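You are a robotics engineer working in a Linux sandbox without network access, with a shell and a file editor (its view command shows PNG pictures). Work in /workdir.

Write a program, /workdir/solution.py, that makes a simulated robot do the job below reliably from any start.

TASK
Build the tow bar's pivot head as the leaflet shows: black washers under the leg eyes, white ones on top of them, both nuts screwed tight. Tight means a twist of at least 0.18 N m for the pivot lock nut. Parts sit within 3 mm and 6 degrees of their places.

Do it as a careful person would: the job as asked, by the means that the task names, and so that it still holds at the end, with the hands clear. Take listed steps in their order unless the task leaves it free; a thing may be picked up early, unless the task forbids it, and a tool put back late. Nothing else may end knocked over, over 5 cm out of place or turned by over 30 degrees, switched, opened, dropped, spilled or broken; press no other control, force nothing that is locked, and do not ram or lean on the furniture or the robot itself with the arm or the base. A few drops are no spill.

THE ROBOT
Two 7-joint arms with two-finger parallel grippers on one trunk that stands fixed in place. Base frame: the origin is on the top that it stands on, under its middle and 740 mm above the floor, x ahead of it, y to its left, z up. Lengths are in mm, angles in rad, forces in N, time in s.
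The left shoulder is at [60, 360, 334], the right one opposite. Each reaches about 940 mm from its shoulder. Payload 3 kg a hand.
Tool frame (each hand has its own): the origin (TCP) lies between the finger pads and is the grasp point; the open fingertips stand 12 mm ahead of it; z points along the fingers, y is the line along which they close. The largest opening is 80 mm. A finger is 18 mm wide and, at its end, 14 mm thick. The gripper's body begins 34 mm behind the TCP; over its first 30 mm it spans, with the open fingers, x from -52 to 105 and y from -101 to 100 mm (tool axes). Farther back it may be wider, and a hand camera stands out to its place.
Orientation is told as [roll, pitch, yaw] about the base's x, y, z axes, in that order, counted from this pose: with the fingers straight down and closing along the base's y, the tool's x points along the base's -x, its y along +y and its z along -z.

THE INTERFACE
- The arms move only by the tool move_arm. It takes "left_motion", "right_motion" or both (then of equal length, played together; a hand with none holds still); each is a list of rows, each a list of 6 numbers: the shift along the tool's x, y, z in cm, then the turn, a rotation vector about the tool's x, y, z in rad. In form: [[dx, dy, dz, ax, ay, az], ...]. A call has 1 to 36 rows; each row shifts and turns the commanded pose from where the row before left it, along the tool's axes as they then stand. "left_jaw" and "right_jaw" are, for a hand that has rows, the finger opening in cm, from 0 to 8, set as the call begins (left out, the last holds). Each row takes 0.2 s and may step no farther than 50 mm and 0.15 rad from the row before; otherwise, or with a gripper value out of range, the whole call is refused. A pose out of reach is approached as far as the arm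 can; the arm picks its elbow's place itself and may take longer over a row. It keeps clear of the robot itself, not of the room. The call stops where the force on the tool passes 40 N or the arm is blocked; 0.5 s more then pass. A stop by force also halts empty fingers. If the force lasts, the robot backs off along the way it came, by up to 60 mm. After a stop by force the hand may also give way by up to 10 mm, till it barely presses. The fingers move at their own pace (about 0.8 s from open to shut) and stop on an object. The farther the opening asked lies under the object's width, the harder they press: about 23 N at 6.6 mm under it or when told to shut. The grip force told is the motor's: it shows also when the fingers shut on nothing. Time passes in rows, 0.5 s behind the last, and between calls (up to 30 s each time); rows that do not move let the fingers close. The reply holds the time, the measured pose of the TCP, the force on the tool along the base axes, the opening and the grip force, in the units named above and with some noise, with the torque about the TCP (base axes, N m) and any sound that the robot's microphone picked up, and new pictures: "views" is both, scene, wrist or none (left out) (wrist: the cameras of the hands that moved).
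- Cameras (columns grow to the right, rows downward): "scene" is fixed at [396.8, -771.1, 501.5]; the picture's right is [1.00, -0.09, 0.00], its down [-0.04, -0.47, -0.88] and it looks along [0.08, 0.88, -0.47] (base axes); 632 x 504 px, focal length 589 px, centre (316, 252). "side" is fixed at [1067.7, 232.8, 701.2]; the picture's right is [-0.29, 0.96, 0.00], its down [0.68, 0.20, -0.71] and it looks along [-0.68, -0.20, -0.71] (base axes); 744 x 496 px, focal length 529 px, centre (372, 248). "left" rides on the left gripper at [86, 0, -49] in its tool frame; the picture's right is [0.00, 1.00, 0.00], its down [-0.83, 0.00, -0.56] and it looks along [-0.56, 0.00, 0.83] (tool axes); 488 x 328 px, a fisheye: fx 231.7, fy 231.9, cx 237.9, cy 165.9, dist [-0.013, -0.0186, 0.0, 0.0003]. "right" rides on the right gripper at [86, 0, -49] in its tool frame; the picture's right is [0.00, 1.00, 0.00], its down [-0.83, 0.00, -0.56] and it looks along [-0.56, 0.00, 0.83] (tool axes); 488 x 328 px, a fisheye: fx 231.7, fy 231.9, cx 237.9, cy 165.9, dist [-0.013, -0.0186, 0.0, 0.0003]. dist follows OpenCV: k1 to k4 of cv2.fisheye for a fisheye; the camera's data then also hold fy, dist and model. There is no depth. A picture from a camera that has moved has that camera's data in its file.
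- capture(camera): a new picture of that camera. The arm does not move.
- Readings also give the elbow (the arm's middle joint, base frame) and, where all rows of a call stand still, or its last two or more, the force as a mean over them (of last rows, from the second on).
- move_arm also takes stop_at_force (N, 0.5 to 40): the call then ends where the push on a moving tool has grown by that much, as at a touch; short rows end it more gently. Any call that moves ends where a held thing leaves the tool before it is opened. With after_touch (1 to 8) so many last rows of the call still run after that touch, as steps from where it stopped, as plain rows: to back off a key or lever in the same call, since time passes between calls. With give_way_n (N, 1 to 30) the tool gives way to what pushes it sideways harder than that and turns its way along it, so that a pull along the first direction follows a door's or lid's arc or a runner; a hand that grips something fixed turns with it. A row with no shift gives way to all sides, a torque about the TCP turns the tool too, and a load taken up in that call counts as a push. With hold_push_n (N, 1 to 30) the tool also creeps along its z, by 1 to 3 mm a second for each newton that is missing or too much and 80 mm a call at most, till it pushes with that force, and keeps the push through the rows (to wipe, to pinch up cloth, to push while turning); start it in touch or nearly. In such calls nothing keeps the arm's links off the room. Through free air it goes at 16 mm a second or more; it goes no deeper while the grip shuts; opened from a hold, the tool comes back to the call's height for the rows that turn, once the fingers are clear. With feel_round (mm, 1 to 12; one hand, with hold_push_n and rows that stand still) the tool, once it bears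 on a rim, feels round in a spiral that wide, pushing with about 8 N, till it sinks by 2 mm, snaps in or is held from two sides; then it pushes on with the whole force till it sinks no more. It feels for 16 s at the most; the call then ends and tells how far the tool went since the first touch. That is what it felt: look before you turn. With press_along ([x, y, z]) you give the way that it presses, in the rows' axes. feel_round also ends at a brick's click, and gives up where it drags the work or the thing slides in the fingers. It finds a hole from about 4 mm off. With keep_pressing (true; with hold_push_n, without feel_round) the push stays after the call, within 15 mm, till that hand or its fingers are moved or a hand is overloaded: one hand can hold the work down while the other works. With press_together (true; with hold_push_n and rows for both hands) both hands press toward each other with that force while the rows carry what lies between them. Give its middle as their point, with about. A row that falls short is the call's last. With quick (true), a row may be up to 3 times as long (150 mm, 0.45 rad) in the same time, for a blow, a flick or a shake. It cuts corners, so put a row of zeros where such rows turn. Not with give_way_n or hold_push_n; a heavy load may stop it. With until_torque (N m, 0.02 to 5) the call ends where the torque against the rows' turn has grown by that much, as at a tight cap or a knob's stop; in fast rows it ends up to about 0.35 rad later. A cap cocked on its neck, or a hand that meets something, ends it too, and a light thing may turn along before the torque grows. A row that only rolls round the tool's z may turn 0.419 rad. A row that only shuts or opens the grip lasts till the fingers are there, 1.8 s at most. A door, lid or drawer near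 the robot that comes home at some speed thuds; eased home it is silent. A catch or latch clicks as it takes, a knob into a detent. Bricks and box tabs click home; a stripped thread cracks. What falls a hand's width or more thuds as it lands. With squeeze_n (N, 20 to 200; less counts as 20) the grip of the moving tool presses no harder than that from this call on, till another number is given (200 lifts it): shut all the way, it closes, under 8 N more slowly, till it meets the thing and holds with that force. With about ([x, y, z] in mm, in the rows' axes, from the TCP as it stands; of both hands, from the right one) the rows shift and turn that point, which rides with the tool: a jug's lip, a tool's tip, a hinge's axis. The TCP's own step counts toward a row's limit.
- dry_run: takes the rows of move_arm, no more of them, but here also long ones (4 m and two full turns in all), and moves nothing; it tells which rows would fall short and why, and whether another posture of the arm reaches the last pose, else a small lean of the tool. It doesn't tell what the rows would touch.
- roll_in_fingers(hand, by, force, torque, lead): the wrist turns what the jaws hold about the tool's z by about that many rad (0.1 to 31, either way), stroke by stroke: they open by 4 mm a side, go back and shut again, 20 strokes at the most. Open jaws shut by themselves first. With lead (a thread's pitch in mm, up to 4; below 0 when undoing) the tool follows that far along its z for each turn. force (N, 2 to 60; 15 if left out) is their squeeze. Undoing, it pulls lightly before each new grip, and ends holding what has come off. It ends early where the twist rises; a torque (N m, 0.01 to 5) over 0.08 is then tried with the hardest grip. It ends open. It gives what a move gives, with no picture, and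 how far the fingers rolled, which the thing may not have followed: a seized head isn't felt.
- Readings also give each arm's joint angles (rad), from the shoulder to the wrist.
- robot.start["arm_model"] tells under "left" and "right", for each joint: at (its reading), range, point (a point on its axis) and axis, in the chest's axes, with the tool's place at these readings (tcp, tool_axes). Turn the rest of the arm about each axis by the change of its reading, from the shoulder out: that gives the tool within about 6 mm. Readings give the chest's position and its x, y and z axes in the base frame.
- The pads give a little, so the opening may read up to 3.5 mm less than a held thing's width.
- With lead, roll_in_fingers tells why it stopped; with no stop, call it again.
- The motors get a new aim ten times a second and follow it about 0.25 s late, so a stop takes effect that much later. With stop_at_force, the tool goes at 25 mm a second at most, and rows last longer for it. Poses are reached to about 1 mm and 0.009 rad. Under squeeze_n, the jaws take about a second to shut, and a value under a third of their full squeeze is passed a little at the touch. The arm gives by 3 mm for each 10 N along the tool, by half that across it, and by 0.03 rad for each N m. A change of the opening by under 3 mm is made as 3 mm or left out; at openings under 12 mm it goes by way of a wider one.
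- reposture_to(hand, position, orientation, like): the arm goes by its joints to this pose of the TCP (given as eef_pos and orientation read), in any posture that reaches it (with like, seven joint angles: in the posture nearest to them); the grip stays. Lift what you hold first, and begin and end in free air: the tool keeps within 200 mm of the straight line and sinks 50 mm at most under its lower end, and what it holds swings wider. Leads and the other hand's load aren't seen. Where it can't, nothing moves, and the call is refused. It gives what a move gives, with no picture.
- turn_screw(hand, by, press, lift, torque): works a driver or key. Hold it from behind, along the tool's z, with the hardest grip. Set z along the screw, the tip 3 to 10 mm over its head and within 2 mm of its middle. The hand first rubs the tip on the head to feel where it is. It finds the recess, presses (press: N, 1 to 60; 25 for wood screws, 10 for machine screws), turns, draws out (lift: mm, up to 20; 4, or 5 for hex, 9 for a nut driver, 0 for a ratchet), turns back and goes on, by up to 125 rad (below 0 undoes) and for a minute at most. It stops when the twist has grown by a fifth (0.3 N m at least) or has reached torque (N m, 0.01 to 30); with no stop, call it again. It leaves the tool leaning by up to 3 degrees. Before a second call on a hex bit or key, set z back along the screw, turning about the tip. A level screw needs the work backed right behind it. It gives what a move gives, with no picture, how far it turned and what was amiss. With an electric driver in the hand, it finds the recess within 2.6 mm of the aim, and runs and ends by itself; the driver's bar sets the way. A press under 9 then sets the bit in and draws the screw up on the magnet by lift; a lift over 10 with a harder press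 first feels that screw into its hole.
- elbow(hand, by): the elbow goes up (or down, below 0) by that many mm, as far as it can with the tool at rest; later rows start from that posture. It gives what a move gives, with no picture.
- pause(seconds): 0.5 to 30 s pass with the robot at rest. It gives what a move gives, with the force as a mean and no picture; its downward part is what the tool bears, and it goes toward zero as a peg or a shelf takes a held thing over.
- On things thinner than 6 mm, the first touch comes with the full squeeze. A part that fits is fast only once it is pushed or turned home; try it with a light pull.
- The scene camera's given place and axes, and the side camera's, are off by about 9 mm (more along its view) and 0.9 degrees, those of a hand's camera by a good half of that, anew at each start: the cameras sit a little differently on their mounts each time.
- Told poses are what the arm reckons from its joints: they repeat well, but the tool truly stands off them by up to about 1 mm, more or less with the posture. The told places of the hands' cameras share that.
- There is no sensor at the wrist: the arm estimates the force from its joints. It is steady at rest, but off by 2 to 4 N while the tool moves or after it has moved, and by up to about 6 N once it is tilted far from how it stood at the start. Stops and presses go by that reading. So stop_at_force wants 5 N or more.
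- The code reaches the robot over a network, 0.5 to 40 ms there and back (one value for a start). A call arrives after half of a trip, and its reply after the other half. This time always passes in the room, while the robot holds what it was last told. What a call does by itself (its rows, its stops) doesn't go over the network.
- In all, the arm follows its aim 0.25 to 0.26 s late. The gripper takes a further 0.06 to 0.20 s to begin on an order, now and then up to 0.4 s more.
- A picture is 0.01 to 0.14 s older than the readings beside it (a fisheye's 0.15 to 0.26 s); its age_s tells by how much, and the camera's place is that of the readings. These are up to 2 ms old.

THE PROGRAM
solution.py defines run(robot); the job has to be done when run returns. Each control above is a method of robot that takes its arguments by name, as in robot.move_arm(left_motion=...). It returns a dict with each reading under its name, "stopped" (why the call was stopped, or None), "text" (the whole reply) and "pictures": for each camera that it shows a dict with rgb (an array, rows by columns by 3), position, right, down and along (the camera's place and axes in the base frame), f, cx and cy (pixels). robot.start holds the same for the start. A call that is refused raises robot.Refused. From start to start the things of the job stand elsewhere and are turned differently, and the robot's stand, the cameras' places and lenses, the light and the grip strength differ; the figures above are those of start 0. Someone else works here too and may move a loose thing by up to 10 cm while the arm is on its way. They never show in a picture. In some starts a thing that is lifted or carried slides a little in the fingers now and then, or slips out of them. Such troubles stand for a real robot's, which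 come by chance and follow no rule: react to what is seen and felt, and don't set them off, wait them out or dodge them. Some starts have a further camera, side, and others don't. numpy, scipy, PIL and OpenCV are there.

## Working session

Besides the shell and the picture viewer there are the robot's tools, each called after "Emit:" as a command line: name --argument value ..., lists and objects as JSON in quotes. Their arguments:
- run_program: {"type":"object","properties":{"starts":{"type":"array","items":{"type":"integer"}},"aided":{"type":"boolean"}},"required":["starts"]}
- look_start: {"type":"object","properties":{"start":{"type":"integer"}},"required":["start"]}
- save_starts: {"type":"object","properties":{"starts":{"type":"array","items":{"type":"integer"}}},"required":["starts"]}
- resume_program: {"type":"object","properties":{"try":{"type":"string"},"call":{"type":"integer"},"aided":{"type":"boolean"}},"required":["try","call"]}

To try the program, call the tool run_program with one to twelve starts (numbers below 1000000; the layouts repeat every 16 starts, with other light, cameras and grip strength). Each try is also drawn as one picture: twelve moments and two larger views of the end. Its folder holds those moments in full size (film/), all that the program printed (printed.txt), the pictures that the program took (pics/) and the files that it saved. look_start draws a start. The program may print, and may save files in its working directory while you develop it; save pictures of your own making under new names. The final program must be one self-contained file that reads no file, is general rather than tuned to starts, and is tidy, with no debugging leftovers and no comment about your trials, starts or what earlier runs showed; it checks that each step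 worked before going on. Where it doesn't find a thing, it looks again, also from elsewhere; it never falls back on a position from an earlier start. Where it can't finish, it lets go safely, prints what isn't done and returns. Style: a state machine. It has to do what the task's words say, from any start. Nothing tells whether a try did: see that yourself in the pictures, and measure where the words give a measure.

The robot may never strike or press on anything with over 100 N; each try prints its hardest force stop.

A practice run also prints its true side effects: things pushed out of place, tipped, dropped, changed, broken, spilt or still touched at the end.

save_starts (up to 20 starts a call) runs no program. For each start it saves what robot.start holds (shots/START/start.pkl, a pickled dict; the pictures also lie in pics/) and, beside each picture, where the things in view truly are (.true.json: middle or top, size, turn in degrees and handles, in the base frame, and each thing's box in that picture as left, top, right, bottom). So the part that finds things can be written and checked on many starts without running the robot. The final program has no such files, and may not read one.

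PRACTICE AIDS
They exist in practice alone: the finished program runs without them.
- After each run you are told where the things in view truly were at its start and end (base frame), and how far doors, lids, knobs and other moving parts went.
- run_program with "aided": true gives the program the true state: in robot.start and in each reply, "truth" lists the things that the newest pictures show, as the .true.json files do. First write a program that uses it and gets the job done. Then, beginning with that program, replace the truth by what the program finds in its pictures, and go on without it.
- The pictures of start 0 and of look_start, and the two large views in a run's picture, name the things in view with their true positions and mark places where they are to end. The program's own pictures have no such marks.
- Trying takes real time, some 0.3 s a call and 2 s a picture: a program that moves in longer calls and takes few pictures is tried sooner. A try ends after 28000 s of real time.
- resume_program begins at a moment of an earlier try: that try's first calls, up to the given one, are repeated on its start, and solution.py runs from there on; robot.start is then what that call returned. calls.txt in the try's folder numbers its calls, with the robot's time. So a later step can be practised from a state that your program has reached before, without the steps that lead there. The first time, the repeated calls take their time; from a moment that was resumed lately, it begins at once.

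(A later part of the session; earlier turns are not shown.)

```bash
cd /workdir; sed -n 1,400p src/c_job.py
```

```text
# ---------------------------------------------------------------------------------------------
# The job
# ---------------------------------------------------------------------------------------------

@dataclass(frozen=True)
class Step:
    """A part to be put on the yoke, in the yoke's frame."""
    kind: Kind
    x: float          # of its hole
    seat: float       # height of its underside once it is in place
    entry: float      # height of the pin, bolt or bushing that it has to fit over
    home: float       # once its underside is lower than this, it is well on
    yaw: float = 0.0


def pair(kind, seat, entry, home, splay=0.0):
    return [Step(kind, side * BOLT_X, seat, entry, home, side * splay) for side in (1, -1)]


LEG_STEPS = pair(LEG, 16, BUSHING_TOP, 21, SPLAY)
STEPS = [Step(BUMPER, 0, 12, PIN_TOP, 14),
         *pair(BUSHING, 12, BOLT_TOP, 14.5),
         *pair(BLACK, 12, BUSHING_TOP, 36),
         *LEG_STEPS,
         *pair(WHITE, 39, BUSHING_TOP, 46),
         Step(PLATE, 0, 43, BOLT_TOP, 46),
         *pair(WASHER, 51, BOLT_TOP, 56),
         *pair(NUT, 54, BOLT_TOP, 68)]

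# Camera places (x, y) and the hand's yaw that together cover the bench in front of the robot.
SCAN = [(525, 295, -45), (290, 130, -45), (120, -75, -45), (225, -190, -45), (420, 0, -45),
        (600, 200, -45), (330, -90, -135), (390, -305, -225), (580, -115, -225), (415, 5, -215)]
SCAN_ROUNDS = [(280, 0, 0), (215, 0, 0), (240, 50, 40), (190, 20, -60)]  # height and shift

LOWEST_TCP = BOLT_TOP - 31.5  # any lower, and the gripper's body would meet a bolt
CRAMPED = 180.0               # this near the idle arm's base, the hand cannot stand upright
THREAD_START, THREAD_LEAD = 66.2, 2.0
WRIST_SWING = 130
PLAY = 11.0                   # how much wider than a part the jaws open for it
TIGHT = 0.18


class State(Enum):
    PREPARE = auto()
    SURVEY = auto()
    CALIBRATE = auto()
    CHOOSE = auto()
    INSPECT = auto()
    GRASP = auto()
    CARRY = auto()
    INSERT = auto()
    SCREW = auto()
    TIGHTEN = auto()
    RELEASE = auto()
    PRESS = auto()
    VERIFY = auto()
    STRAIGHTEN = auto()
    HOOK = auto()
    SET_DOWN = auto()
    RECOVER = auto()
    SEARCH = auto()
    LOCATE = auto()
    FINISH = auto()
    GIVE_UP = auto()


class Stuck(Exception):
    """The job cannot go on."""


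class Job:
    """One method for each state; each returns the state that follows."""

    def __init__(self, robot):
        self.robot, self.arm = robot, Arm(robot)
        self.mount, self.bench = np.zeros(6), None  # the camera's mount error, the bench's colour
        self.yoke, self.leaflet = None, None
        self.done, self.tries = 0, Counter()        # steps done, attempts within the present one
        self.scan, self.leads = [], {}              # the last survey, places where parts may lie
        self.emptied, self.ruled_out = [], []       # where parts were taken, or looked for in vain
        self.sought = STEPS[0].kind                 # the kind of part that is being fetched
        self.kind, self.part = self.sought, None    # how it lies, and where
        self.close_ups, self.looks = [], 0
        self.grip, self.held = Grip(0), None         # how it is taken, its place in the hand
        self.felt_home = False
        self.flats = NUT.width                      # the jaws' opening on the nut's flats
        self.leg = None                             # the place of a leg that stands askew
        self.faults = []

    def run(self):
        state = State.PREPARE
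        while state:
            state = watch(self, state)  #D
            try:
                state = getattr(self, state.name.lower())()
            except (Stuck, self.robot.Refused) as trouble:
                self.faults.append(str(trouble))
                state = None if state is State.GIVE_UP else State.GIVE_UP

    # ----- what the states share -----

    @property
    def step(self):
        return STEPS[self.done]

    def attempt(self, what, limit):
        """Counts an attempt within the present step and tells how many came before it."""
        self.tries[what] += 1
        if self.tries[what] > limit:
            raise Stuck(f"could not {what}")
        return self.tries[what] - 1

    def seat_of(self, step):
        return np.array([*point_of(self.yoke, (step.x, 0, step.seat)), self.yoke[3] + step.yaw, 0, 0])

    def bodies(self, steps):
        return [point_of(self.seat_of(step), step.kind.hull) for step in steps]

    def obstacles(self):
        fixed = [step for step in STEPS[:self.done] if self.leg is None or step != self.leg_step()]
        points = [ROBOT_POINTS, *(body[len(body) // 2::3] for body in self.bodies(fixed))]
        if self.yoke is not None:
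            points.append(point_of(self.yoke, YOKE_POINTS))
        if self.leaflet:
            points.append(leaflet_points(*self.leaflet))
        return np.vstack(points)

    def under_legs(self, point, margin):
        """Whether a point of the bench is within that margin of where the legs go."""
        return np.hypot(*(np.vstack(self.bodies(LEG_STEPS))[:, :2] - point[:2]).T).min() < margin

    def on_bench(self, point):
        """Whether a point lies where the work is done: within reach and before the leaflet."""
        if self.leaflet and (point[:3] - self.leaflet[0]) @ self.leaflet[1] > -10:
            return False
        return apart(point, SHOULDER) < REACH + 30 and apart(point, OTHER_SHOULDER) > 85

    def holds(self):
        return -3.5 < self.arm.width - self.grip.width < 2.5

    def underside(self):
        return self.arm.p[2] + self.arm.axes[2] @ self.held[:3]

    def picture(self):
        """The last picture, less what the part in the hand hides."""
        picture = Picture(self.arm.shot, self.mount, self.bench)
        if self.held is None:
            return picture
        return picture.without(self.arm.p + point_of(self.held, self.kind.hull) @ self.arm.axes.T)

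    def loose_in(self, picture):
        """The same picture, less the parts that are on the yoke by now."""
        return picture.without(*self.bodies(STEPS[:self.done]))

    def way_to(self, goal, opening, then=()):
        """A path to the goal that clears the room and that the arm can follow, or None."""
        if not all(map(within_reach, (goal, *then))):
            return None
        here, room, boxes = self.arm.pose, self.obstacles(), hand_boxes(opening)
        if min(clearance(pose, boxes, room) for pose in (goal, *then)) < 3:
            return None
        lowest = 65
        if self.held is not None:
            load = point_of(self.held, self.kind.hull)
            boxes = np.vstack([boxes, [[load.min(axis=0), load.max(axis=0)]]])
            lowest = max(lowest, 50 - load[:, 2].min())
        heights = sorted({max(here.p[2], goal.p[2], z) for z in (lowest, lowest + 45, 200)})
        ways = [[here.at(z), goal.at(z)] for z in heights]
        if self.yoke is not None:
            hub, middle = point_of(self.yoke, (0, 0, heights[-1])), easy_yaw(self.yoke)
            turn = [Pose(hub, np.clip(end.yaw, middle - 145, middle + 145), end.lean)
                    for end in (here, goal)]
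            ways.append([here.at(hub[2]), *turn, goal.at(hub[2])])
        least = min(7, *(clearance(pose, boxes, room) - 1 for pose in (here, goal)))
        for way in ways:
            if (all(clearance(pose, boxes, room) > max(least, 1) for pose in between(way, 15, 8))
                    and self.arm.can_go([*way, goal, *then])):
                return [*way, goal]
        return None

    def travel(self, goal, opening=None, then=(), look=True):
        """Goes to the goal, if there is a way, and takes a picture there."""
        if self.held is not None and not self.holds():
            return False
        self.arm.take_place()
        way = self.way_to(goal, opening or self.arm.width, then)
        jaws = {"left_jaw": opening / 10} if opening else {}
        pace = 40 if self.held is None else 25
        return bool(way) and self.arm.move(*way, look=look, step=pace, **jaws)

    def look_at(self, target, height, angles, yaw=None, unlike=None):
        """A picture of the target from the first side and angle that the hand can take up."""
        yaw = self.arm.pose.yaw if yaw is None else yaw
        turns = (0, -30, 30, -60, 60, -90, 90, -120, 120, -150, 150, 180)
        poses = [wound(view(target, yaw + turn, height + lift, angle, aside))
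                 for aside, lift, angle, turn in product((0, 35, -35), (0, 50), angles, turns)]
        for pose in sorted(poses, key=grazes_mast):
            sight = unit(pose.p + pose.axes @ LENS - target)
            if unlike and sight @ unit(unlike.p - target) > np.cos(np.radians(18)):
                continue
            if self.travel(pose):
                return self.picture()
        return None

    def look_twice(self, target, height, angles, yaw=None):
        """Pictures of the target from up to two directions."""
        first = self.look_at(target, height, angles, yaw)
        second = first and self.look_at(target, height, angles[::-1], unlike=first)
        return [picture for picture in (first, second) if picture]

    def leads_for(self, kind):
        """The places, each with a score, at which a part of that kind may still lie."""
        if kind not in self.leads:
            self.leads[kind] = []
            self.add_leads(kind, self.scan, 0.03, self.emptied)
        return self.leads[kind]

    def add_leads(self, kind, pictures, least, barred=()):
        found = finds(pictures, kind, 5)
        for fallen in FALLEN.get(kind, ()):
            found += [(place, 0.5 * score) for place, score in finds(pictures, fallen, 5)]
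        self.leads_for(kind).extend(
            (place, score) for place, score in found
            if score > least and self.on_bench(place) and all(apart(place, at) > 22 for at in barred))

    def drop_leads(self, place):
        self.leads[self.sought] = [lead for lead in self.leads_for(self.sought) if apart(lead[0], place) > 22]

    def rule_out(self, *places):
        for place in places:
            self.ruled_out.append(place)
            self.drop_leads(place)
        return State.CHOOSE

    def follow_yoke(self, pictures):
        """Corrects the yoke's place by these pictures; tells whether they show it there."""
        yoke, share = fit(pictures, YOKE, self.yoke, YOKE.leeway(1.5, 0, 0.6))
        note("  yoke", (yoke - self.yoke)[[0, 1, 3]], share, pic=True)  #D
        if share > 0.35:
            self.yoke = yoke
        return share > 0.35

    def take_up(self, place):
        """Notes that the part at this place is in the hand now."""
        arm = self.arm
        self.held = place_from((place[:3] - arm.p) @ arm.axes, arm.axes.T @ axes_of(place))
        self.drop_leads(self.part)
        self.emptied.append(self.part)

    def let_go(self):
        self.arm.set_jaws(max(self.grip.width + PLAY, self.arm.width))
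        self.held = None

    # ----- finding the yoke -----

    def prepare(self):
        self.arm.park_other()
        self.arm.set_jaws(60)
        return State.SURVEY

    def survey(self):
        """Takes pictures all over the bench, each round from other places."""
        earlier = self.attempt("find the next part", 6) + (self.done > 0)
        height, *shift = SCAN_ROUNDS[earlier % len(SCAN_ROUNDS)]
        shots = []
        for x, y, yaw in SCAN:
            if self.travel(view(np.array([x + shift[0], y + shift[1], 0.0]), yaw, height, 0)):
                shots.append(self.arm.shot)
            else: note("no survey from", x, y)  #D
        if not shots:
            return State.SURVEY
        if self.bench is None:
            self.bench = bench_colour(shots)
        self.scan = [self.loose_in(Picture(shot, self.mount, self.bench)) for shot in shots]
        self.leads, self.emptied, self.ruled_out = {}, [], []
        return State.CALIBRATE if self.yoke is None else State.CHOOSE

    def calibrate(self):
        """Measures the yoke's place and the camera's mount together, from three sides."""
        rough, score = best(finds(self.scan, YOKE, 1))
        if score < 0.15:
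            return State.SURVEY
        self.yoke = rough * (1, 1, 0, 1, 0, 0)
        self.leaflet = find_leaflet(self.scan, self.yoke)
        target = point_of(self.yoke, (0, 40, 30))
        sides = [[self.look_at(target, height, [angle], self.yoke[3] + turn) for height, angle in views]
                 for turn, views in ((-180, ((200, 22), (135, 30))), (-90, ((200, 38), (140, 28))),
                                     (0, ((200, 22), (135, 30))))]
        high, low = ([picture for picture in row if picture] for row in zip(*sides))
        far = [p for p in self.scan if apart(p.p, target) < 260 and p.shows(p.project(target))]

        def scene(pictures):
            return lambda at: [(p.with_mount(at[6:]), YOKE.edges, at[:6]) for p in pictures]

        guess, spread = np.append(self.yoke, self.mount), [10, 10, 0, 3, 0, 0, 6, 6, 6, 0.6, 0.6, 0.6]
        values = adjust(scene(far + high), guess, spread, (14, 14, 14, 10, 8, 6))[0]
        values, share = adjust(scene(far + high + low), guess, spread, (8, 6, 4, 3, 2, 1.5, 1.5), values)
        note("calibrated", self.yoke[[0, 1, 3]], values, share, len(high), len(low), self.bench)  #D
        if share < 0.6:
            self.yoke = None
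            return State.SURVEY
        self.yoke, self.mount = values[:6], values[6:]
        self.scan = [picture.with_mount(self.mount) for picture in self.scan + high]
        self.leaflet = find_leaflet(self.scan, self.yoke) or self.leaflet
        note("leaflet", *(self.leaflet or ()))  #D
        return State.CHOOSE

    # ----- fetching a part -----

    def choose(self):
        """Picks the likeliest place of the next part, or of a washer that the legs would cover."""
        if self.done == len(STEPS):
            return State.FINISH
        self.looks = 0
        if self.step == LEG_STEPS[0]:
            self.part, score = best(lead for lead in self.leads_for(WASHER) if self.under_legs(lead[0], 40))
            if score > 0.15:
                self.sought = WASHER
                return State.INSPECT
        self.sought = self.step.kind
        self.part, score = best(self.leads_for(self.sought))
        note(self.sought.name, [(round(s, 2), *p[:2].round().astype(int).tolist()) for p, s in sorted(self.leads[self.sought], key=lambda l: -l[1])[:3]])  #D
        if self.part is None or score < 0.12 and (self.emptied or len(self.ruled_out) > 10):
            return State.SURVEY
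        return State.INSPECT

    def inspect(self):
        """Measures the part from two sides, and makes sure that it is what it seemed."""
        sought, middle = self.sought, self.sought.bounds.mean(axis=0)
        self.attempt(f"make out a {sought.name}", 90)
        facing = bearing(-axes_of(self.part)[:, 2]) if tilt_of(self.part) > 20 else self.arm.pose.yaw
        yaw, self.looks = facing + (0, 60, -60, 180)[self.looks], self.looks + 1
        first = self.look_at(point_of(self.part, middle), 160, (22, 32, 42), yaw)
        if not first:
            return self.rule_out(self.part)
        first, roughs = self.loose_in(first), {}
        for kind in (sought, *FALLEN.get(sought, ())):
            near = [m for m in blobs(first, kind, self.part[2], 12) if apart(m, self.part) < 25]
            roughs[kind] = best(make_out(first, kind, m) for m in [self.part[:3], *near])
        rough, score = best(roughs.values())
        second = score > 0.04 and self.look_at(point_of(rough, middle), 115, (42, 20, 48), unlike=first)
        if not second:
            note("  nothing there", score, pic=True)  #D
            self.add_leads(sought, [first], 0.12, self.ruled_out)
            return self.rule_out(self.part)
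        self.close_ups = [first, self.loose_in(second)]
        fits = {kind: measure(self.close_ups, kind, roughs[kind][0]) for kind in roughs}
        self.kind, quality = best((kind, fits[kind][1] - 0.15 * (kind is not sought)) for kind in fits)
        if quality > 1.05:
            self.drop_leads(self.part)
            self.part = fits[self.kind][0]
            self.leads_for(sought).append((self.part, 1.0))
            return State.GRASP
        if quality > 0.6 and self.looks < 3 + (quality > 0.9):
            self.part = rough
            return State.INSPECT
        self.add_leads(sought, self.close_ups, 0.12, self.ruled_out)
        return self.rule_out(self.part, rough)

    def grasps(self):
        """Grips and the hand's poses for them, those with most room for the hand first."""
        kind, place, usual = self.kind, self.part, self.kind.grips[0]
        grips, turn, leans = kind.grips, place[3], [0, -30, -45]
        origin = point_of(place, kind.tips * UP)
        if kind is NUT:
            turn = flats_of_nut(self.close_ups, place)
        elif kind.thin and tilt_of(place) > 8:
            turn, grips = bearing(axes_of(place)[:, 2]), (usual, replace(usual, side=180))
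            drop = kind.width / 2 * np.sin(np.radians(tilt_of(place)))
            origin = place[:3] + 6 * heading(turn) - min(4, drop - 1) * UP
        room, ranked = self.obstacles(), []
        for grip, lean in product(grips, [0] if kind.thin else leans + [7, 14] * (kind is not self.sought)):
            yaw, opening = turn + grip.side, grip.width + PLAY
            foot = origin + axes_of(place) @ (0, grip.y, 0) + grip.shift * heading(yaw)
            pose = wound(Pose(foot, yaw, lean)).back(TIP)
            across = np.linspace(grip.width / 2 + 3, opening / 2 + 15, 8)
            prints = grid(np.linspace(-10, 10, 9), np.append(across, -across), [place[2] - foot[2]])
            cost = (clutter(self.close_ups, foot + prints @ Pose(foot, yaw).axes.T)
                    + 0.1 * crowding(self.close_ups + self.scan, hand_at(pose))
                    + 0.3 * ramp(clearance(pose, hand_boxes(opening), room), 25, 3)
                    + abs(grip.y - usual.y) / 90 + 0.1 * bool(grip.shift) + 0.3 * (grip.width != usual.width)
                    + 1.2 * abs(axes_of(place)[:, 2] @ pose.axes[:, 1])
                    + 0.25 * (kind is LEG and grip.side > 0) + 0.5 * self.tries[self.mark(grip, pose)]
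                    - lean / (30 if lean < 0 else 100) + abs(pose.yaw - self.arm.pose.yaw) / 2000)
            ranked.append((cost, grip, pose))
        return [entry[1:] for entry in sorted(ranked, key=lambda entry: entry[0])]

    def mark(self, grip, pose):
        """What tells one way of coming down on the part from the others."""
        return grip.y, *np.round(self.part[:2] / 40), round(pose.yaw / 15) % 12

    def grasp(self):
        """Comes down on the part by touch and grips it."""
        self.attempt(f"grip the {self.sought.name}", 24)
        kind, arm = self.kind, self.arm
        for self.grip, pose in self.grasps():
            if self.travel(pose.back(35), self.grip.width + PLAY, then=[pose.back(max(-kind.tips, 0))]):
                break
```

```bash
cd /workdir; sed -n 401,800p src/c_job.py
```

```text
        else:
            return State.HOOK if kind.thin else self.rule_out(self.part)
        place, share = fit([self.picture()], kind, self.part, kind.leeway(1.5, 0, 1))
        note("  above", pose.p, pose.yaw, pose.lean, "moved", place - self.part, share, pic=True)  #D
        if share < 0.33 or apart(place, self.part) > 3:
            return State.CHOOSE
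        pose, self.part = pose.moved(place[:3] - self.part[:3]), place
        if arm.home_in(pose.back(28)) and not arm.lower(19, pose.axes[:, 2], step=3):
            arm.lower(9, pose.axes[:, 2], step=1)
        note("  down", arm.p - pose.p, bool(arm.reply["stopped"]), arm.reply["left_contact_force"])  #D
        leeway = 6 if not kind.thin and kind is not self.sought else 2.2 + max(-kind.tips, 0) * (tilt_of(place) < 8)
        if arm.p[2] - pose.p[2] > leeway:
            self.tries[self.mark(self.grip, pose)] += 1
            arm.move(pose.back(35), step=10)
            return State.CHOOSE
        if arm.reply["stopped"]:
            arm.move(arm.pose.moved(0.4 * UP))
        arm.set_jaws(0, gently=kind.thin)
        self.take_up(place)
        note("  gripped", arm.width, arm.reply["left_grip_force"], self.held)  #D
        self.held[1], self.held[4] = 0, 0
        self.held[3] = 30 * round(self.held[3] / 30) if kind.period else 0
        if not self.holds():
            self.tries[self.mark(self.grip, pose)] += 1
            return State.RECOVER
        arm.move(arm.pose.back(15), step=5)
        return State.CARRY if kind is self.step.kind and abs(self.held[5]) < 8 else State.SET_DOWN

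    # ----- putting it on -----

    def see_in_hand(self, picture, leeway):
        """Finds the part between the fingers; tells the share of its edges that fit."""
        inside = picture.in_hand(self.arm.p, self.arm.axes)
        spread = np.array(self.kind.leeway(1, 0.5, 1, 2)) * leeway
        place, share = fit([inside], self.kind, self.held, spread, (2 * leeway + 1, 2.5, 2, 1.5))
        note("  in hand", place, "moved", place - self.held, share)  #D
        return place, share

    def hand_over_seat(self, height):
        """The hand's poses that hold the part level over its seat, its underside at that height."""
        origin = point_of(self.yoke, (self.step.x, 0, height))
        if self.kind.period:
            yaws = self.step.yaw - self.held[3] + np.arange(0, 360, self.kind.period)
        else:
            yaws = (180 if self.step.x > 0 else 0) + np.array([0, -15, 15, -30, 30, 180])
        poses = [Pose(origin, self.yoke[3] + yaw, self.held[5]) for yaw in yaws]
        return [wound(pose.moved(-pose.axes @ self.held[:3])) for pose in poses]

    def carry(self):
        """Brings the part over its seat, and checks its place in the hand and the yoke's."""
        self.attempt(f"bring the {self.kind.name} to the yoke", 16)
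        if not any(map(self.travel, self.hand_over_seat(BOLT_TOP + 10))):
            return State.SET_DOWN
        picture = self.picture()
        held, share = self.see_in_hand(picture, 1)
        if share < 0.4:
            held, share = best([(held, share), self.see_in_hand(picture, 3), self.see_in_hand(picture, 6)])
        if share > 0.3:
            self.held = held
        if share <= 0.3 or abs(held[5]) > (4 if self.kind is NUT else 8):
            return State.SET_DOWN
        return State.INSERT if self.follow_yoke([picture]) else State.LOCATE

    def insert(self):
        """Lowers the part over its pin or bolt, feeling for the hole where it catches."""
        self.attempt(f"fit the {self.kind.name}", 8)
        step, arm, self.felt_home = self.step, self.arm, False
        above = min(self.hand_over_seat(step.entry + 3), key=lambda pose: abs(pose.yaw - arm.pose.yaw))
        clear = above.moved((BOLT_TOP - step.entry) * UP)
        bottom = max(above.p[2] - (step.entry + 3 - step.seat) - 1.5, LOWEST_TCP)
        if step.entry < BOLT_TOP and arm.move(clear, step=8):
            arm.lower(BOLT_TOP - step.entry - 3, step=4)
        if self.holds() and not arm.reply["stopped"] and arm.home_in(above):
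            for again in range(3):
                if again:
                    arm.feel_for_hole(3)
                    note("  felt", self.underside(), (arm.p - above.p)[:2], arm.reply["left_contact_force"])  #D
                for reach, pace in ((6, 1), (80, 2)):
                    left = arm.pose.p[2] - bottom
                    if left > 0.3 and self.holds() and arm.lower(min(reach, left), step=pace):
                        break
                note("  lowered", self.underside(), bool(arm.reply["stopped"]), arm.reply["left_contact_force"], (arm.p - above.p)[:2])  #D
                if not self.holds():
                    break
                if self.underside() < step.home and (again or step.kind is not NUT):
                    self.felt_home = True
                    return State.SCREW if step.kind is NUT else State.RELEASE
        if not self.holds():
            return State.RECOVER
        arm.move(arm.pose.at(clear.p[2]), step=5)
        return State.CARRY

    def turn_nut(self, angle, **controls):
        """Turns the nut on by up to that angle, with a new grip first if the wrist needs room."""
        arm, middle = self.arm, easy_yaw(self.arm.p)
        if arm.pose.yaw - (middle - WRIST_SWING) < 12:
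            arm.set_jaws(NUT.width + PLAY)
            arm.roll(-60 * ((middle + WRIST_SWING - arm.pose.yaw) // 60))
            arm.set_jaws(0)
        return arm.roll(min(angle, arm.pose.yaw - (middle - WRIST_SWING)), THREAD_LEAD, **controls)

    def jaws_forced(self, by):
        """Whether the nut, by holding fast, has forced the jaws so far apart."""
        self.flats = min(self.flats, self.arm.width)
        return self.arm.width > self.flats + by

    def screw(self):
        """Runs the nut down till it is nearly on its washer."""
        self.flats = self.arm.width
        left = (min(self.underside(), THREAD_START) - self.step.seat - 0.7) / THREAD_LEAD * 360
        while left > 2 and self.holds() and not self.jaws_forced(0.5):
            self.attempt("run the nut down", 120)
            left -= self.turn_nut(left, until_torque=0.2)
            note("  stroke", left, self.underside(), self.arm.width, self.arm.reply["left_contact_force"], self.arm.reply["stopped"])  #D
        return State.TIGHTEN

    def tighten(self):
        """Turns on in small steps till the nut forces the jaws apart, and measures the twist."""
        arm, earlier = self.arm, self.attempt("tighten the nut", 12)
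        for _ in range(250):
            if arm.width < NUT.width - 4:
                self.felt_home = False
                return State.RECOVER
            if self.jaws_forced(0.7):
                break
            self.turn_nut(4)
        spread, twist = arm.width - self.flats, arm.twist()
        arm.set_jaws(NUT.width + PLAY)
        twist -= arm.twist()
        note("  tight", _, twist, spread, self.flats, self.underside())  #D
        if twist < TIGHT + 0.02 and earlier < 3:
            arm.roll(-4.5 * spread - 2)
            arm.set_jaws(0)
            return State.TIGHTEN
        if twist < TIGHT:
            self.faults.append(f"a nut took a twist of only {twist:.2f} N m")
        return State.RELEASE

    def release(self):
        self.let_go()
        return State.PRESS if self.kind is WHITE else State.VERIFY

    def press(self):
        """Pushes the washer home with the fingertips, which also feel whether it is there."""
        arm, seated = self.arm, self.step.seat + self.kind.height + TIP
        arm.move(arm.pose.at(seated + 9), step=8)
        arm.set_jaws(28)
        for again in range(3):
            if again:
                arm.feel_for_hole(2.5)
            if arm.lower(arm.pose.p[2] - seated + 3.5):
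                arm.move(arm.pose.moved(-3 * UP), step=1)
            note("  pressed", arm.p[2] - seated, arm.reply["left_contact_force"])  #D
            if arm.p[2] < seated + 1.9:
                break
        rise = arm.p[2] - seated
        self.felt_home = rise < 1.9
        return State.VERIFY if rise > -2.2 else State.SEARCH

    def verify(self):
        """Looks whether the part sits in its place, and the leg on that side points its way."""
        step, kind = self.step, self.kind
        earlier = self.attempt(f"see the {kind.name} in its place", 12)
        self.arm.move(self.arm.pose.at(max(self.arm.pose.p[2], BOLT_TOP) + 25), step=10)
        target = point_of(self.yoke, (step.x, 0, step.seat + kind.height))
        yaw = self.yoke[3] + (180 if step.x > 0 else 0) + (0, 30, -30)[earlier % 3]
        pictures = self.look_twice(target, 170 - target[2], (38, 26, 14), yaw)
        if not pictures or not self.follow_yoke(pictures):
            return State.LOCATE
        self.leg = self.askew_leg(pictures)
        if self.leg is not None and earlier < 4:
            return State.STRAIGHTEN
        seat = self.seat_of(step)
        place, quality = assess(pictures, kind, seat, kind.leeway(1.5, 1, 3, 2))
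        note("  seated", place - seat, quality, self.felt_home)  #D
        if quality < 0.65 or not self.felt_home:
            guesses = (seat + np.append(rise * UP, (0, 0, 0)) for rise in range(4, 25, 4))
            caught, merit = best(assess(pictures, kind, guess, kind.leeway(2, 2, 4, 5)) for guess in guesses)
            note("  caught?", caught - seat, merit)  #D
            if merit > max(quality + 0.1, 0.85) and caught[2] > seat[2] + 3:
                self.part, self.close_ups = caught, pictures
                return State.GRASP
            if quality < 0.72 and earlier < 2:
                return State.VERIFY
            if quality < (0.5 if self.felt_home else 0.72):
                return State.SEARCH
        if self.leg is not None:
            self.faults.append("a leg stands askew")
        self.done, self.ruled_out, self.leg = self.done + 1, [], None
        self.tries.clear()
        return State.CHOOSE

    def leg_step(self):
        """The step that has put a leg on the present step's bolt, if any has."""
        return next((step for step in LEG_STEPS if step.x == self.step.x and step in STEPS[:self.done + 1]), None)

    def askew_leg(self, pictures):
        """The place of the leg on the present step's bolt, if it does not point its way."""
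        if not self.leg_step():
            return None
        seat = self.seat_of(self.leg_step())
        guesses = (seat + (0, 0, 0, turn, 0, 0) for turn in range(-24, 25, 6))
        leg, quality = best(assess(pictures, LEG, guess, LEG.leeway(0.7, 1, 3, 2)) for guess in guesses)
        note("  leg", leg - seat, quality)  #D
        return leg if quality > 0.7 and abs(leg[3] - seat[3]) > 3 else None

    # ----- when something is amiss -----

    def straighten(self):
        """Takes a leg by its shank and swings it to where it belongs."""
        arm, grip = self.arm, (0, -62, LEG.tips + TIP)
        swing = self.seat_of(self.leg_step())[3] - self.leg[3]
        now = self.leg * (1, 1, 1, 1, 0, 0)
        for side in (90, -90):
            start = wound(Pose(point_of(now, grip), now[3] + side))
            end = Pose(point_of(now + (0, 0, 0, swing, 0, 0), grip), start.yaw + swing)
            if self.travel(start.back(25), LEG.width + 14, then=[start, end], look=False):
                if not arm.lower(25, step=3):
                    arm.set_jaws(0, gently=True)
                    arm.move(end, step=2)
                    arm.set_jaws(LEG.width + PLAY)
                break
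        return State.VERIFY

    def hooks(self, opening, lean):
        """The hand's poses with one fingertip in a ring's hole and bare ground up to the other one."""
        strips = [grid(spaced(-10, 10, 2.5), y + spaced(0, 8, 2), [0])
                  for y in np.arange(self.kind.radius + 7, opening + 14, 7)]
        room, boxes, poses = self.obstacles(), hand_boxes(opening), []
        for yaw, side in product(range(0, 360, 5), (1, -1)):
            pose = wound(Pose(self.part[:3], yaw, lean))
            lane = pose.p + np.array(strips) * side @ Pose(pose.p, yaw).axes.T
            if clutter(self.close_ups, lane).max() < 0.15:
                poses.append(pose.moved(pose.axes @ (9 * np.sign(lean), side * (opening / 2 + 7), TIP)))
        return sorted(filter(within_reach, poses), key=lambda pose: -clearance(pose, boxes, room))[:8]

    def hook(self):
        """Draws a ring that the hand cannot get at to itself by the hole, and grips it by the wall."""
        self.attempt(f"get at the {self.kind.name}", 6)
        arm = self.arm
        ways = ((pose, opening) for lean in (-35, 17, -45, -48) for opening in (30, 80)
                for pose in self.hooks(opening, lean))
        pose = next((pose for pose, opening in ways
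                     if self.travel(pose.moved(25 * UP), opening, then=[pose], look=False)), None)
        if pose is None:
            return self.rule_out(self.part)
        if arm.home_in(pose.moved(9 * UP)) and not arm.lower(5, step=1):
            arm.lower(6, step=1)
        note("  touch", pose.p, pose.yaw, pose.lean, arm.width, arm.p - pose.p, arm.reply["left_contact_force"])  #D
        arm.set_jaws(0, gently=True)
        note("  shut", arm.p - pose.p, arm.reply["left_contact_force"], arm.width)  #D
        wall = self.kind.radius - np.hypot(*self.kind.border[:, :2].T).min()
        self.take_up(self.part + np.append(unit((pose.p - self.part[:3]) * (1, 1, 0))
                                           * (apart(pose.p, self.part) - self.kind.radius + wall / 2), (0, 0, 0)))
        self.grip = Grip(wall)
        arm.move(arm.pose.moved(25 * UP), step=4)
        return State.SET_DOWN if self.holds() else State.RECOVER

    def patch(self):
        """Points that cover the ground that the part and the fingers need."""
        radius = np.linalg.norm(self.kind.hull[:, :2] - (0, self.kind.grips[0].y), axis=1).max() + 24
        points = grid(spaced(-radius, radius, 4), spaced(-radius, radius, 4), [0])
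        return points[np.linalg.norm(points, axis=1) < radius]

    def bare_spots(self):
        """Places well apart that the last survey showed bare, the nearest first."""
        spots = point_of(self.yoke, grid(np.arange(-340, 341, 20), np.arange(-120, 141, 20), [0]))
        room, boxes, chosen = self.obstacles(), hand_boxes(60), []
        spots = spots[clutter(self.scan, spots[:, None] + self.patch()) < 0.04]
        for spot in sorted(spots, key=lambda spot: apart(spot, self.arm.p)):
            if (apart(spot, OTHER_SHOULDER) > CRAMPED + 50 and apart(spot, SHOULDER) < REACH - 70
                    and self.on_bench(spot) and not self.under_legs(spot, 65)
                    and all(apart(spot, other) > 40 for other in chosen)
                    and any(clearance(Pose(spot + TIP * UP, self.yoke[3] + turn), boxes, room) > 15
                            for turn in (0, 90, 180))):
                chosen.append(spot)
        return chosen

    def hand_laying(self, spot, yaw):
        """The hand's pose that lays the part on the spot: level, or tipped up if it has fallen over."""
        fallen = self.kind is not self.sought and self.grip.width == self.kind.width
        for lean in np.linspace(max(self.held[5] - 90 * fallen, -54), 0, 28):
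            pose = wound(Pose(spot, yaw, lean))
            load = point_of(self.held, self.kind.hull) @ pose.axes.T
            middle = pose.axes @ point_of(self.held, (0, self.kind.grips[0].y, self.kind.height / 2))
            pose = pose.moved(-np.append(middle[:2], load[:, 2].min()))
            if hand_at(pose)[:, 2].min() > 6:
                break
        return pose

    def set_down(self):
        """Lays the part on a bare spot, to be gripped anew when it is due."""
        self.attempt(f"lay the {self.kind.name} down", 10)
        arm, patch = self.arm, self.patch()
        for spot in self.bare_spots():
            poses = [self.hand_laying(spot, arm.pose.yaw + wrap(turn)) for turn in range(0, 360, 20)]
            poses = [pose for pose in poses if not crowding(self.scan, hand_at(pose))]
            picture = poses and self.look_at(spot, 150, (16, 28))
            if not picture or np.nansum(seen([picture], "clutter", spot + patch)) > 0.05 * len(patch):
                continue
            poses.sort(key=lambda pose: abs(pose.yaw - arm.pose.yaw))
            if any(self.travel(pose.moved(25 * UP), then=[pose.moved(5 * UP)], look=False) for pose in poses):
                arm.lower(31)
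                note("  set down", spot, arm.p, arm.pose.yaw, arm.pose.lean, bool(arm.reply["stopped"]))  #D
                place = place_from(arm.p + arm.axes @ self.held[:3], arm.axes @ axes_of(self.held))
                self.leads_for(self.sought).append((place * (1, 1, 0, 1, 0, 0), 1.1))
                self.let_go()
                arm.move(arm.pose.back(40), step=10)
                return State.CHOOSE
        if self.holds():
            raise Stuck(f"found no bare spot for the {self.kind.name}")
        return State.RECOVER

    def recover(self):
        """Opens the hand, which has missed or lost the part."""
        self.attempt(f"keep hold of the {self.kind.name}", 10)
        note("  recover", self.arm.p, self.arm.width, extra=self.arm.reply)  #D
        self.felt_home = False
        if self.kind is self.step.kind and apart(self.arm.p, self.seat_of(self.step)) < 6 + np.hypot(self.grip.y, self.grip.shift):
            return State.RELEASE
        self.let_go()
        self.arm.move(self.arm.pose.back(40), step=10)
        return State.SEARCH

    def search(self):
        """Looks about below the hand for a part that is no longer where it was."""
        self.attempt(f"find the {self.kind.name} again", 12)
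        self.arm.move(self.arm.pose.at(max(self.arm.pose.p[2], BOLT_TOP + 25)), step=10)
        pictures = self.look_twice(self.arm.p * (1, 1, 0), 230, (32, 20, 8))
        self.add_leads(self.sought, [self.loose_in(picture) for picture in pictures], 0.04)
        self.emptied, self.ruled_out = self.emptied + [self.arm.p], []
        note("  looked about", pic=True)  #D
        return State.CHOOSE

    def locate(self):
        """Finds the yoke anew where it is no longer seen in its place."""
        yaw = self.yoke[3] - 90 * (self.attempt("find the yoke again", 6) % 3)
        pictures = self.look_twice(point_of(self.yoke, (0, 40, 30)), 230, (30, 20, 8), yaw)
        guesses = [self.yoke, *(place * (1, 1, 0, 1, 0, 0) for place, _ in finds(pictures, YOKE, 3))]
        yoke, share = best(fit(pictures, YOKE, guess, YOKE.leeway(8, 0, 4), (10, 7, 5, 3, 2, 1.5))
                           for guess in guesses if pictures)
        note("  located", yoke, share, pic=True)  #D
        if share < 0.5:
            return State.RECOVER if self.held is not None and not self.holds() else State.LOCATE
        self.yoke = yoke
        return State.VERIFY if self.held is None else State.CARRY

    # ----- the end -----

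    def finish(self):
        self.arm.move(self.arm.pose.at(220))
        if self.faults:
            print("The pivot head is put together, but", " and ".join(self.faults))
        else:
            print("The pivot head is built and both nuts are tight.")

    def give_up(self):
        print(f"Stopped: {'; '.join(self.faults)}.",
              "Not done:", ", ".join(step.kind.name for step in STEPS[self.done:]))
        if self.held is not None and self.holds():
            self.arm.lower(max(self.underside(), 0) + 2, step=3)
        self.let_go()
        self.arm.move(self.arm.pose.at(max(self.arm.pose.p[2], 200)), step=15)


def run(robot):
    robot = Spy(robot)  #D
    Job(robot).run()
```

```bash
cd /workdir; cat dev/debug.py dev/drops.py dev/plan.py dev/lg.py dev/res.py dev/build.py dev/off.py dev/pv.py
```

```text
class Spy:
    now = None
    def __init__(s, robot):
        s.r, s.start, s.Refused, s.n, s.pic, s.t, s.dry = robot, robot.start, robot.Refused, 0, 0, 0, 0
        Spy.now, s.keys = s, {'truth'}
    def __getattr__(s, name):
        def call(**kw):
            s.n += 1; s.dry += name == "dry_run"
            reply = getattr(s.r, name)(**kw)
            if reply.get("pictures"):
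                s.pic += 1
                for d in reply["pictures"].values(): d["n"] = s.pic
            for k in set(reply) - set(s.start) - s.keys:
                if not any(w in k for w in ("stopped in", "mean force", "in reach", "went since", "leant", "fall short", "stops so", "heard", "joints allow")): s.keys.add(k); note("  key", k, reply[k])
            s.t = reply.get("time", s.t)
            if reply.get("stopped") and "as much as was asked" not in reply["stopped"] and "feel_round" not in kw: note("  !!", s.n, name, reply["stopped"])
            for line in reply["text"].split("\n"):
                if "sound" in line or "heard" in line: note("  !!", s.n, line)
                if "leant" in line or "approached as far" in line: note("  !!", s.n, line, reply.get("left_eef_pos"), reply.get("left_elbow"))
            return reply
        return call


def note(*args, t=False, pic=False, extra=None):
    def f(a):
        if isinstance(a, (np.ndarray, list)) and len(a) and not isinstance(a[0], tuple):
            return "[" + " ".join(f"{v:.1f}" for v in np.ravel(a)) + "]"
        return f"{a:.2f}" if isinstance(a, (float, np.floating)) else str(a)
    s = Spy.now
    tail = [f"t={s.t:.0f} #{s.n}"] * t + [f"pic{s.pic}"] * pic
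    if extra: tail += [l for l in extra["text"].split("\n") if not l.startswith(("left_", "right_", "chest", "time", "truth", "stops so", "left joints", "right joints"))]
    LOG.write(" ".join([*map(f, args), *tail]) + "\n"); LOG.flush()


LOG = open("log.txt", "w")

FITS = []
_fit = fit
def fit(pictures, kind, place, spread, reaches=(4, 3, 2, 1.5)):
    import sys, pickle
    out = _fit(pictures, kind, place, spread, reaches)
    who = sys._getframe(1).f_code.co_name
    if who not in ("settle", "assess"):
        with open("fits.pkl", "ab") as f:
            pickle.dump(dict(who=who, kind=kind.name, guess=np.array(place), place=out[0], share=out[1], bench=pictures[0].bench,
                             pics=[(p.n, p.p, p.R, np.packbits(p.clear[::4, ::4])) for p in pictures]), f)
    return out


RESUME = GOTO = None
def watch(job, state):
    import pickle, base64, zlib
    global RESUME
    if RESUME:
        d = pickle.loads(zlib.decompress(base64.b64decode(RESUME))); RESUME = None
        state = State[GOTO or d["state"]]; d.pop("state"); d.pop("call"); pose, job.arm.aimed_axes = d.pop("arm"); job.arm.pose = Pose(*pose)
        K = {s.kind.name: s.kind for s in STEPS}; d["leads"] = {K[k]: v for k, v in d["leads"].items()}; d["sought"] = K[d.get("sought", d["kind"])]; d["kind"] = K.get(d["kind"], d["sought"])
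        d["grip"] = Grip(*d.get("grip", (d["kind"].width,))); job.__dict__.update(d)
    note(state.name, job.done, t=True)
    d = {k: v for k, v in job.__dict__.items() if k not in ("robot", "arm", "scan", "close_ups", "leads")}
    d.update(grip=tuple(job.grip.__dict__.values()), state=state.name, kind=job.kind.name, sought=job.sought.name, call=Spy.now.n, leads={k.name: v for k, v in job.leads.items()},
             arm=((job.arm.pose.p, job.arm.pose.yaw, job.arm.pose.lean), job.arm.aimed_axes))
    with open("states.pkl", "ab") as f: pickle.dump(d, f)
    return state

_carry = Job.carry
DROPPED = Counter()
def carry(self):
    global RNG
    if not DROPPED: RNG = np.random.default_rng(int(self.mount[0] * 1e4) % 9973 + SEED); DROPPED[-1] = 1
    if DROPPED[self.done] < TIMES.get(self.done, 0):
        DROPPED[self.done] += 1
        arm = self.arm; arm.take_place()
        way = next(filter(None, (self.way_to(g, arm.width) for g in self.hand_over_seat(BOLT_TOP + 10))), None)
        if way:
            poses = list(between([arm.pose, *way], 10, 5))
            k = int(RNG.uniform(0.15, 1.0) * len(poses))
            path = [way[0]] * bool(poses[k].p[2] > way[0].p[2] - 1) + [replace(poses[k], lean=poses[k].lean + RNG.uniform(-22, 10) * (2 if self.kind is NUT else 1))]
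            arm.move(*path, step=25)
            note("  DROP", self.kind.name, arm.p)
            arm.set_jaws(self.kind.width + 12); arm.set_jaws(0)
            arm.move(replace(arm.pose, lean=0.0))
            return State.RECOVER
    return _carry(self)
Job.carry = carry

_give_up, _survey = Job.give_up, Job.survey
def give_up(self):
    if self.held is None and self.done < len(STEPS) - 1 and self.yoke is not None:
        note("  SKIPPED", self.faults[-1]); print("SKIPPED", self.done, self.faults[-1])
        self.arm.move(self.arm.pose.at(200))
        self.done += 1; self.tries.clear(); self.faults.clear(); self.leg = None
        return State.CHOOSE
    return _give_up(self)
def survey(self):
    if self.tries["find the next part"] >= 2: raise Stuck("not found")
    return _survey(self)
_choose = Job.choose
def choose(self):
    if self.done in SKIP: self.done += 1; return State.CHOOSE
    return _choose(self)
Job.survey, Job.choose, SKIP = survey, choose, ()
def run(robot):
    job = Job(Spy(robot)); state = State.PREPARE
    while state:
        state = watch(job, state)
        try: state = give_up(job) if state is State.GIVE_UP else getattr(job, state.name.lower())()
        except Stuck as e: job.faults.append(str(e)); state = State.GIVE_UP
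SEED=1; TIMES={0:2,1:1,2:2,3:1,4:1,5:1,6:1,7:1,8:1,9:2,10:1,11:1,12:1,13:2}
"""lg.py RUN [from_done [to_done]] : compact log"""
import sys,re
run=sys.argv[1]; lo=int(sys.argv[2]) if len(sys.argv)>2 else 0; hi=int(sys.argv[3]) if len(sys.argv)>3 else 99
done=0; out=[]
for l in open(f'/workdir/runs/{run}/log.txt'):
    m=re.match(r'([A-Z_]+) (\d+) t=(\d+) #(\d+)',l)
    if m:
        done=int(m[2])
        if lo<=done<=hi and m[1] in('CHOOSE','SURVEY','GIVE_UP','FINISH'): out.append(f'\n{m[1][:3]}{done}#{m[4]}')
        elif lo<=done<=hi and m[1] in('RECOVER','SET_DOWN','LOCATE','HOOK','SEARCH','STRAIGHTEN'): out.append(f' {m[1][:3]}')
        continue
    if not lo<=done<=hi or 'stroke' in l or 'calibrated' in l or 'leaflet' in l: continue
    l=re.sub(r'stopped in row \d+ \(left hand\):? ?','',l.strip()); l=re.sub(r'; the commanded pose.*','',l).replace('the left tool went since the first touch','went').replace('the force on the tool changed by as much as was asked','touch')
    def r(m): return '['+' '.join(str(round(float(v))) for v in m[1].split())+']'
    m=re.match(r'(.*?) (\[.*?\]) ([\d.-]+) leaning (\[.*?\]) ([\d.-]+) (pic\d+)',l)
    if m: l=f'{m[2]}{m[3]}'+(f'~{m[4]}{m[5]}' if float(m[5])>float(m[3])+.1 else '')+'p'+m[6][3:]
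    if l.startswith('above'): l=re.sub(r'moved \[.*?\]','',l).replace('above','ab')
    if l.startswith('down'): l=re.sub(r'down \[\S+ \S+ (\S+)\] (\w).*',r'dn \1\2',l)
    if l.startswith('in hand'): l='ih '+l.split('moved ')[1]
    if l.startswith('lowered'): l=re.sub(r'lowered (\S+) (\w).*',r'lo \1\2',l)
    if l.startswith('yoke'): l='y '+re.sub(r'.*\] ','',l)
    if l.startswith('gripped'): l=re.sub(r'gripped (\S+) \S+',r'gr \1',l)
    l=re.sub(r'^[a-z ]+(\[\(.*?\)).*',r'\1]',l)
    if not l.startswith('leg'): l=re.sub(r'\[([-\d. ]+)\]',r,l); l=re.sub(r'( 0)+\]',']',l)
    l=re.sub(r'(\d)\.00\b',r'\1',l).replace('pic','p').replace('looked about','').replace('nothing there','none').replace('recover ','')
    out.append('|'+l.replace(', ',','))
print(''.join(out))
"""res.py RUN STATE DONE [nth] : writes dev/hook.py that resumes there; prints the call"""
import sys,pickle,base64,zlib
def stream(f):
    with open(f,'rb') as h:
        while True:
            try: yield pickle.load(h)
            except EOFError: return
if __name__=='__main__':
    run,state,done=sys.argv[1:4]; n=int((sys.argv+[0])[4])
    d=[d for d in stream(f'/workdir/runs/{run}/states.pkl') if d['state']==state and d['done']==int(done)][n]
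    open('/workdir/dev/hook.py','w').write('RESUME = %r\n'%base64.b64encode(zlib.compress(pickle.dumps(d))).decode()); print('call',d['call'])
"""build.py [final] : puts the sources together into solution.py"""
import sys,re,glob
final='final' in sys.argv
s=''.join(open(f).read() for f in sorted(glob.glob('/workdir/src/[a-z]_*.py')))
if final:
    s=''.join(l for l in s.splitlines(True) if not l.rstrip().endswith('#D'))
else:
    s+=open('/workdir/dev/debug.py').read()
    for f in sys.argv[1:]: s+='\n'+open(f).read()
compile(s,'solution.py','exec')
open('/workdir/solution.py','w').write(s); print(len(s.splitlines()),'lines')
"""offline access to a run's pictures"""
import sys,glob,json,pickle,types,numpy as np,cv2
sys.path.insert(0,'/workdir/dev')
from data import truth, overlay
from res import stream
from mont import mont
def load():
    src=''.join(open(f).read() for f in sorted(glob.glob('/workdir/src/[a-z]_*.py')))
    src=''.join(l for l in src.splitlines(True) if not l.rstrip().endswith('#D'))
    V=types.ModuleType('V'); sys.modules['V']=V; exec(compile(src,'V','exec'),V.__dict__); return V
V=load()
def files(run): return sorted(glob.glob(f'/workdir/runs/{run}/pics/*_left.png'),key=lambda f:int(f.split('/')[-1].split('_')[0]))
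def shot(f):
    d=json.load(open(f[:-3]+'json')); d['rgb']=cv2.imread(f)[...,::-1].copy(); return d
def states(run): return list(stream(f'/workdir/runs/{run}/states.pkl'))
class Run:
    def __init__(s,run):
        s.run=run; s.files=files(run); s.states=states(run); s.first=[d for d in s.states if d['state']=='CHOOSE'][0]
        s.mount,s.bench,s.yoke=s.first['mount'],s.first['bench'],s.first['yoke']; s.layout=int(run.split('start')[1])%16
    def pic(s,n): return V.Picture(shot(s.files[n]),s.mount,s.bench)
    def true(s,word): return [t for t in truth(s.layout) if word in t['name']]
"""pv.py out cols scale RUN:n[,n..] ... : montage of the run's pictures by ordinal"""
import sys,glob; sys.path.insert(0,'/workdir/dev')
from mont import mont
def files(run): return sorted(glob.glob(f'/workdir/runs/{run}/pics/*_left.png'),key=lambda f:int(f.split('/')[-1].split('_')[0]))
if __name__=='__main__':
    F=[];L=[]
    for a in sys.argv[4:]:
        run,ns=a.split(':'); fs=files(run)
        for n in ns.split(','): F.append(fs[int(n)]); L.append(f'{run[9:]}:{n}')
    mont(F,sys.argv[1],int(sys.argv[2]),float(sys.argv[3]),True,L)
```

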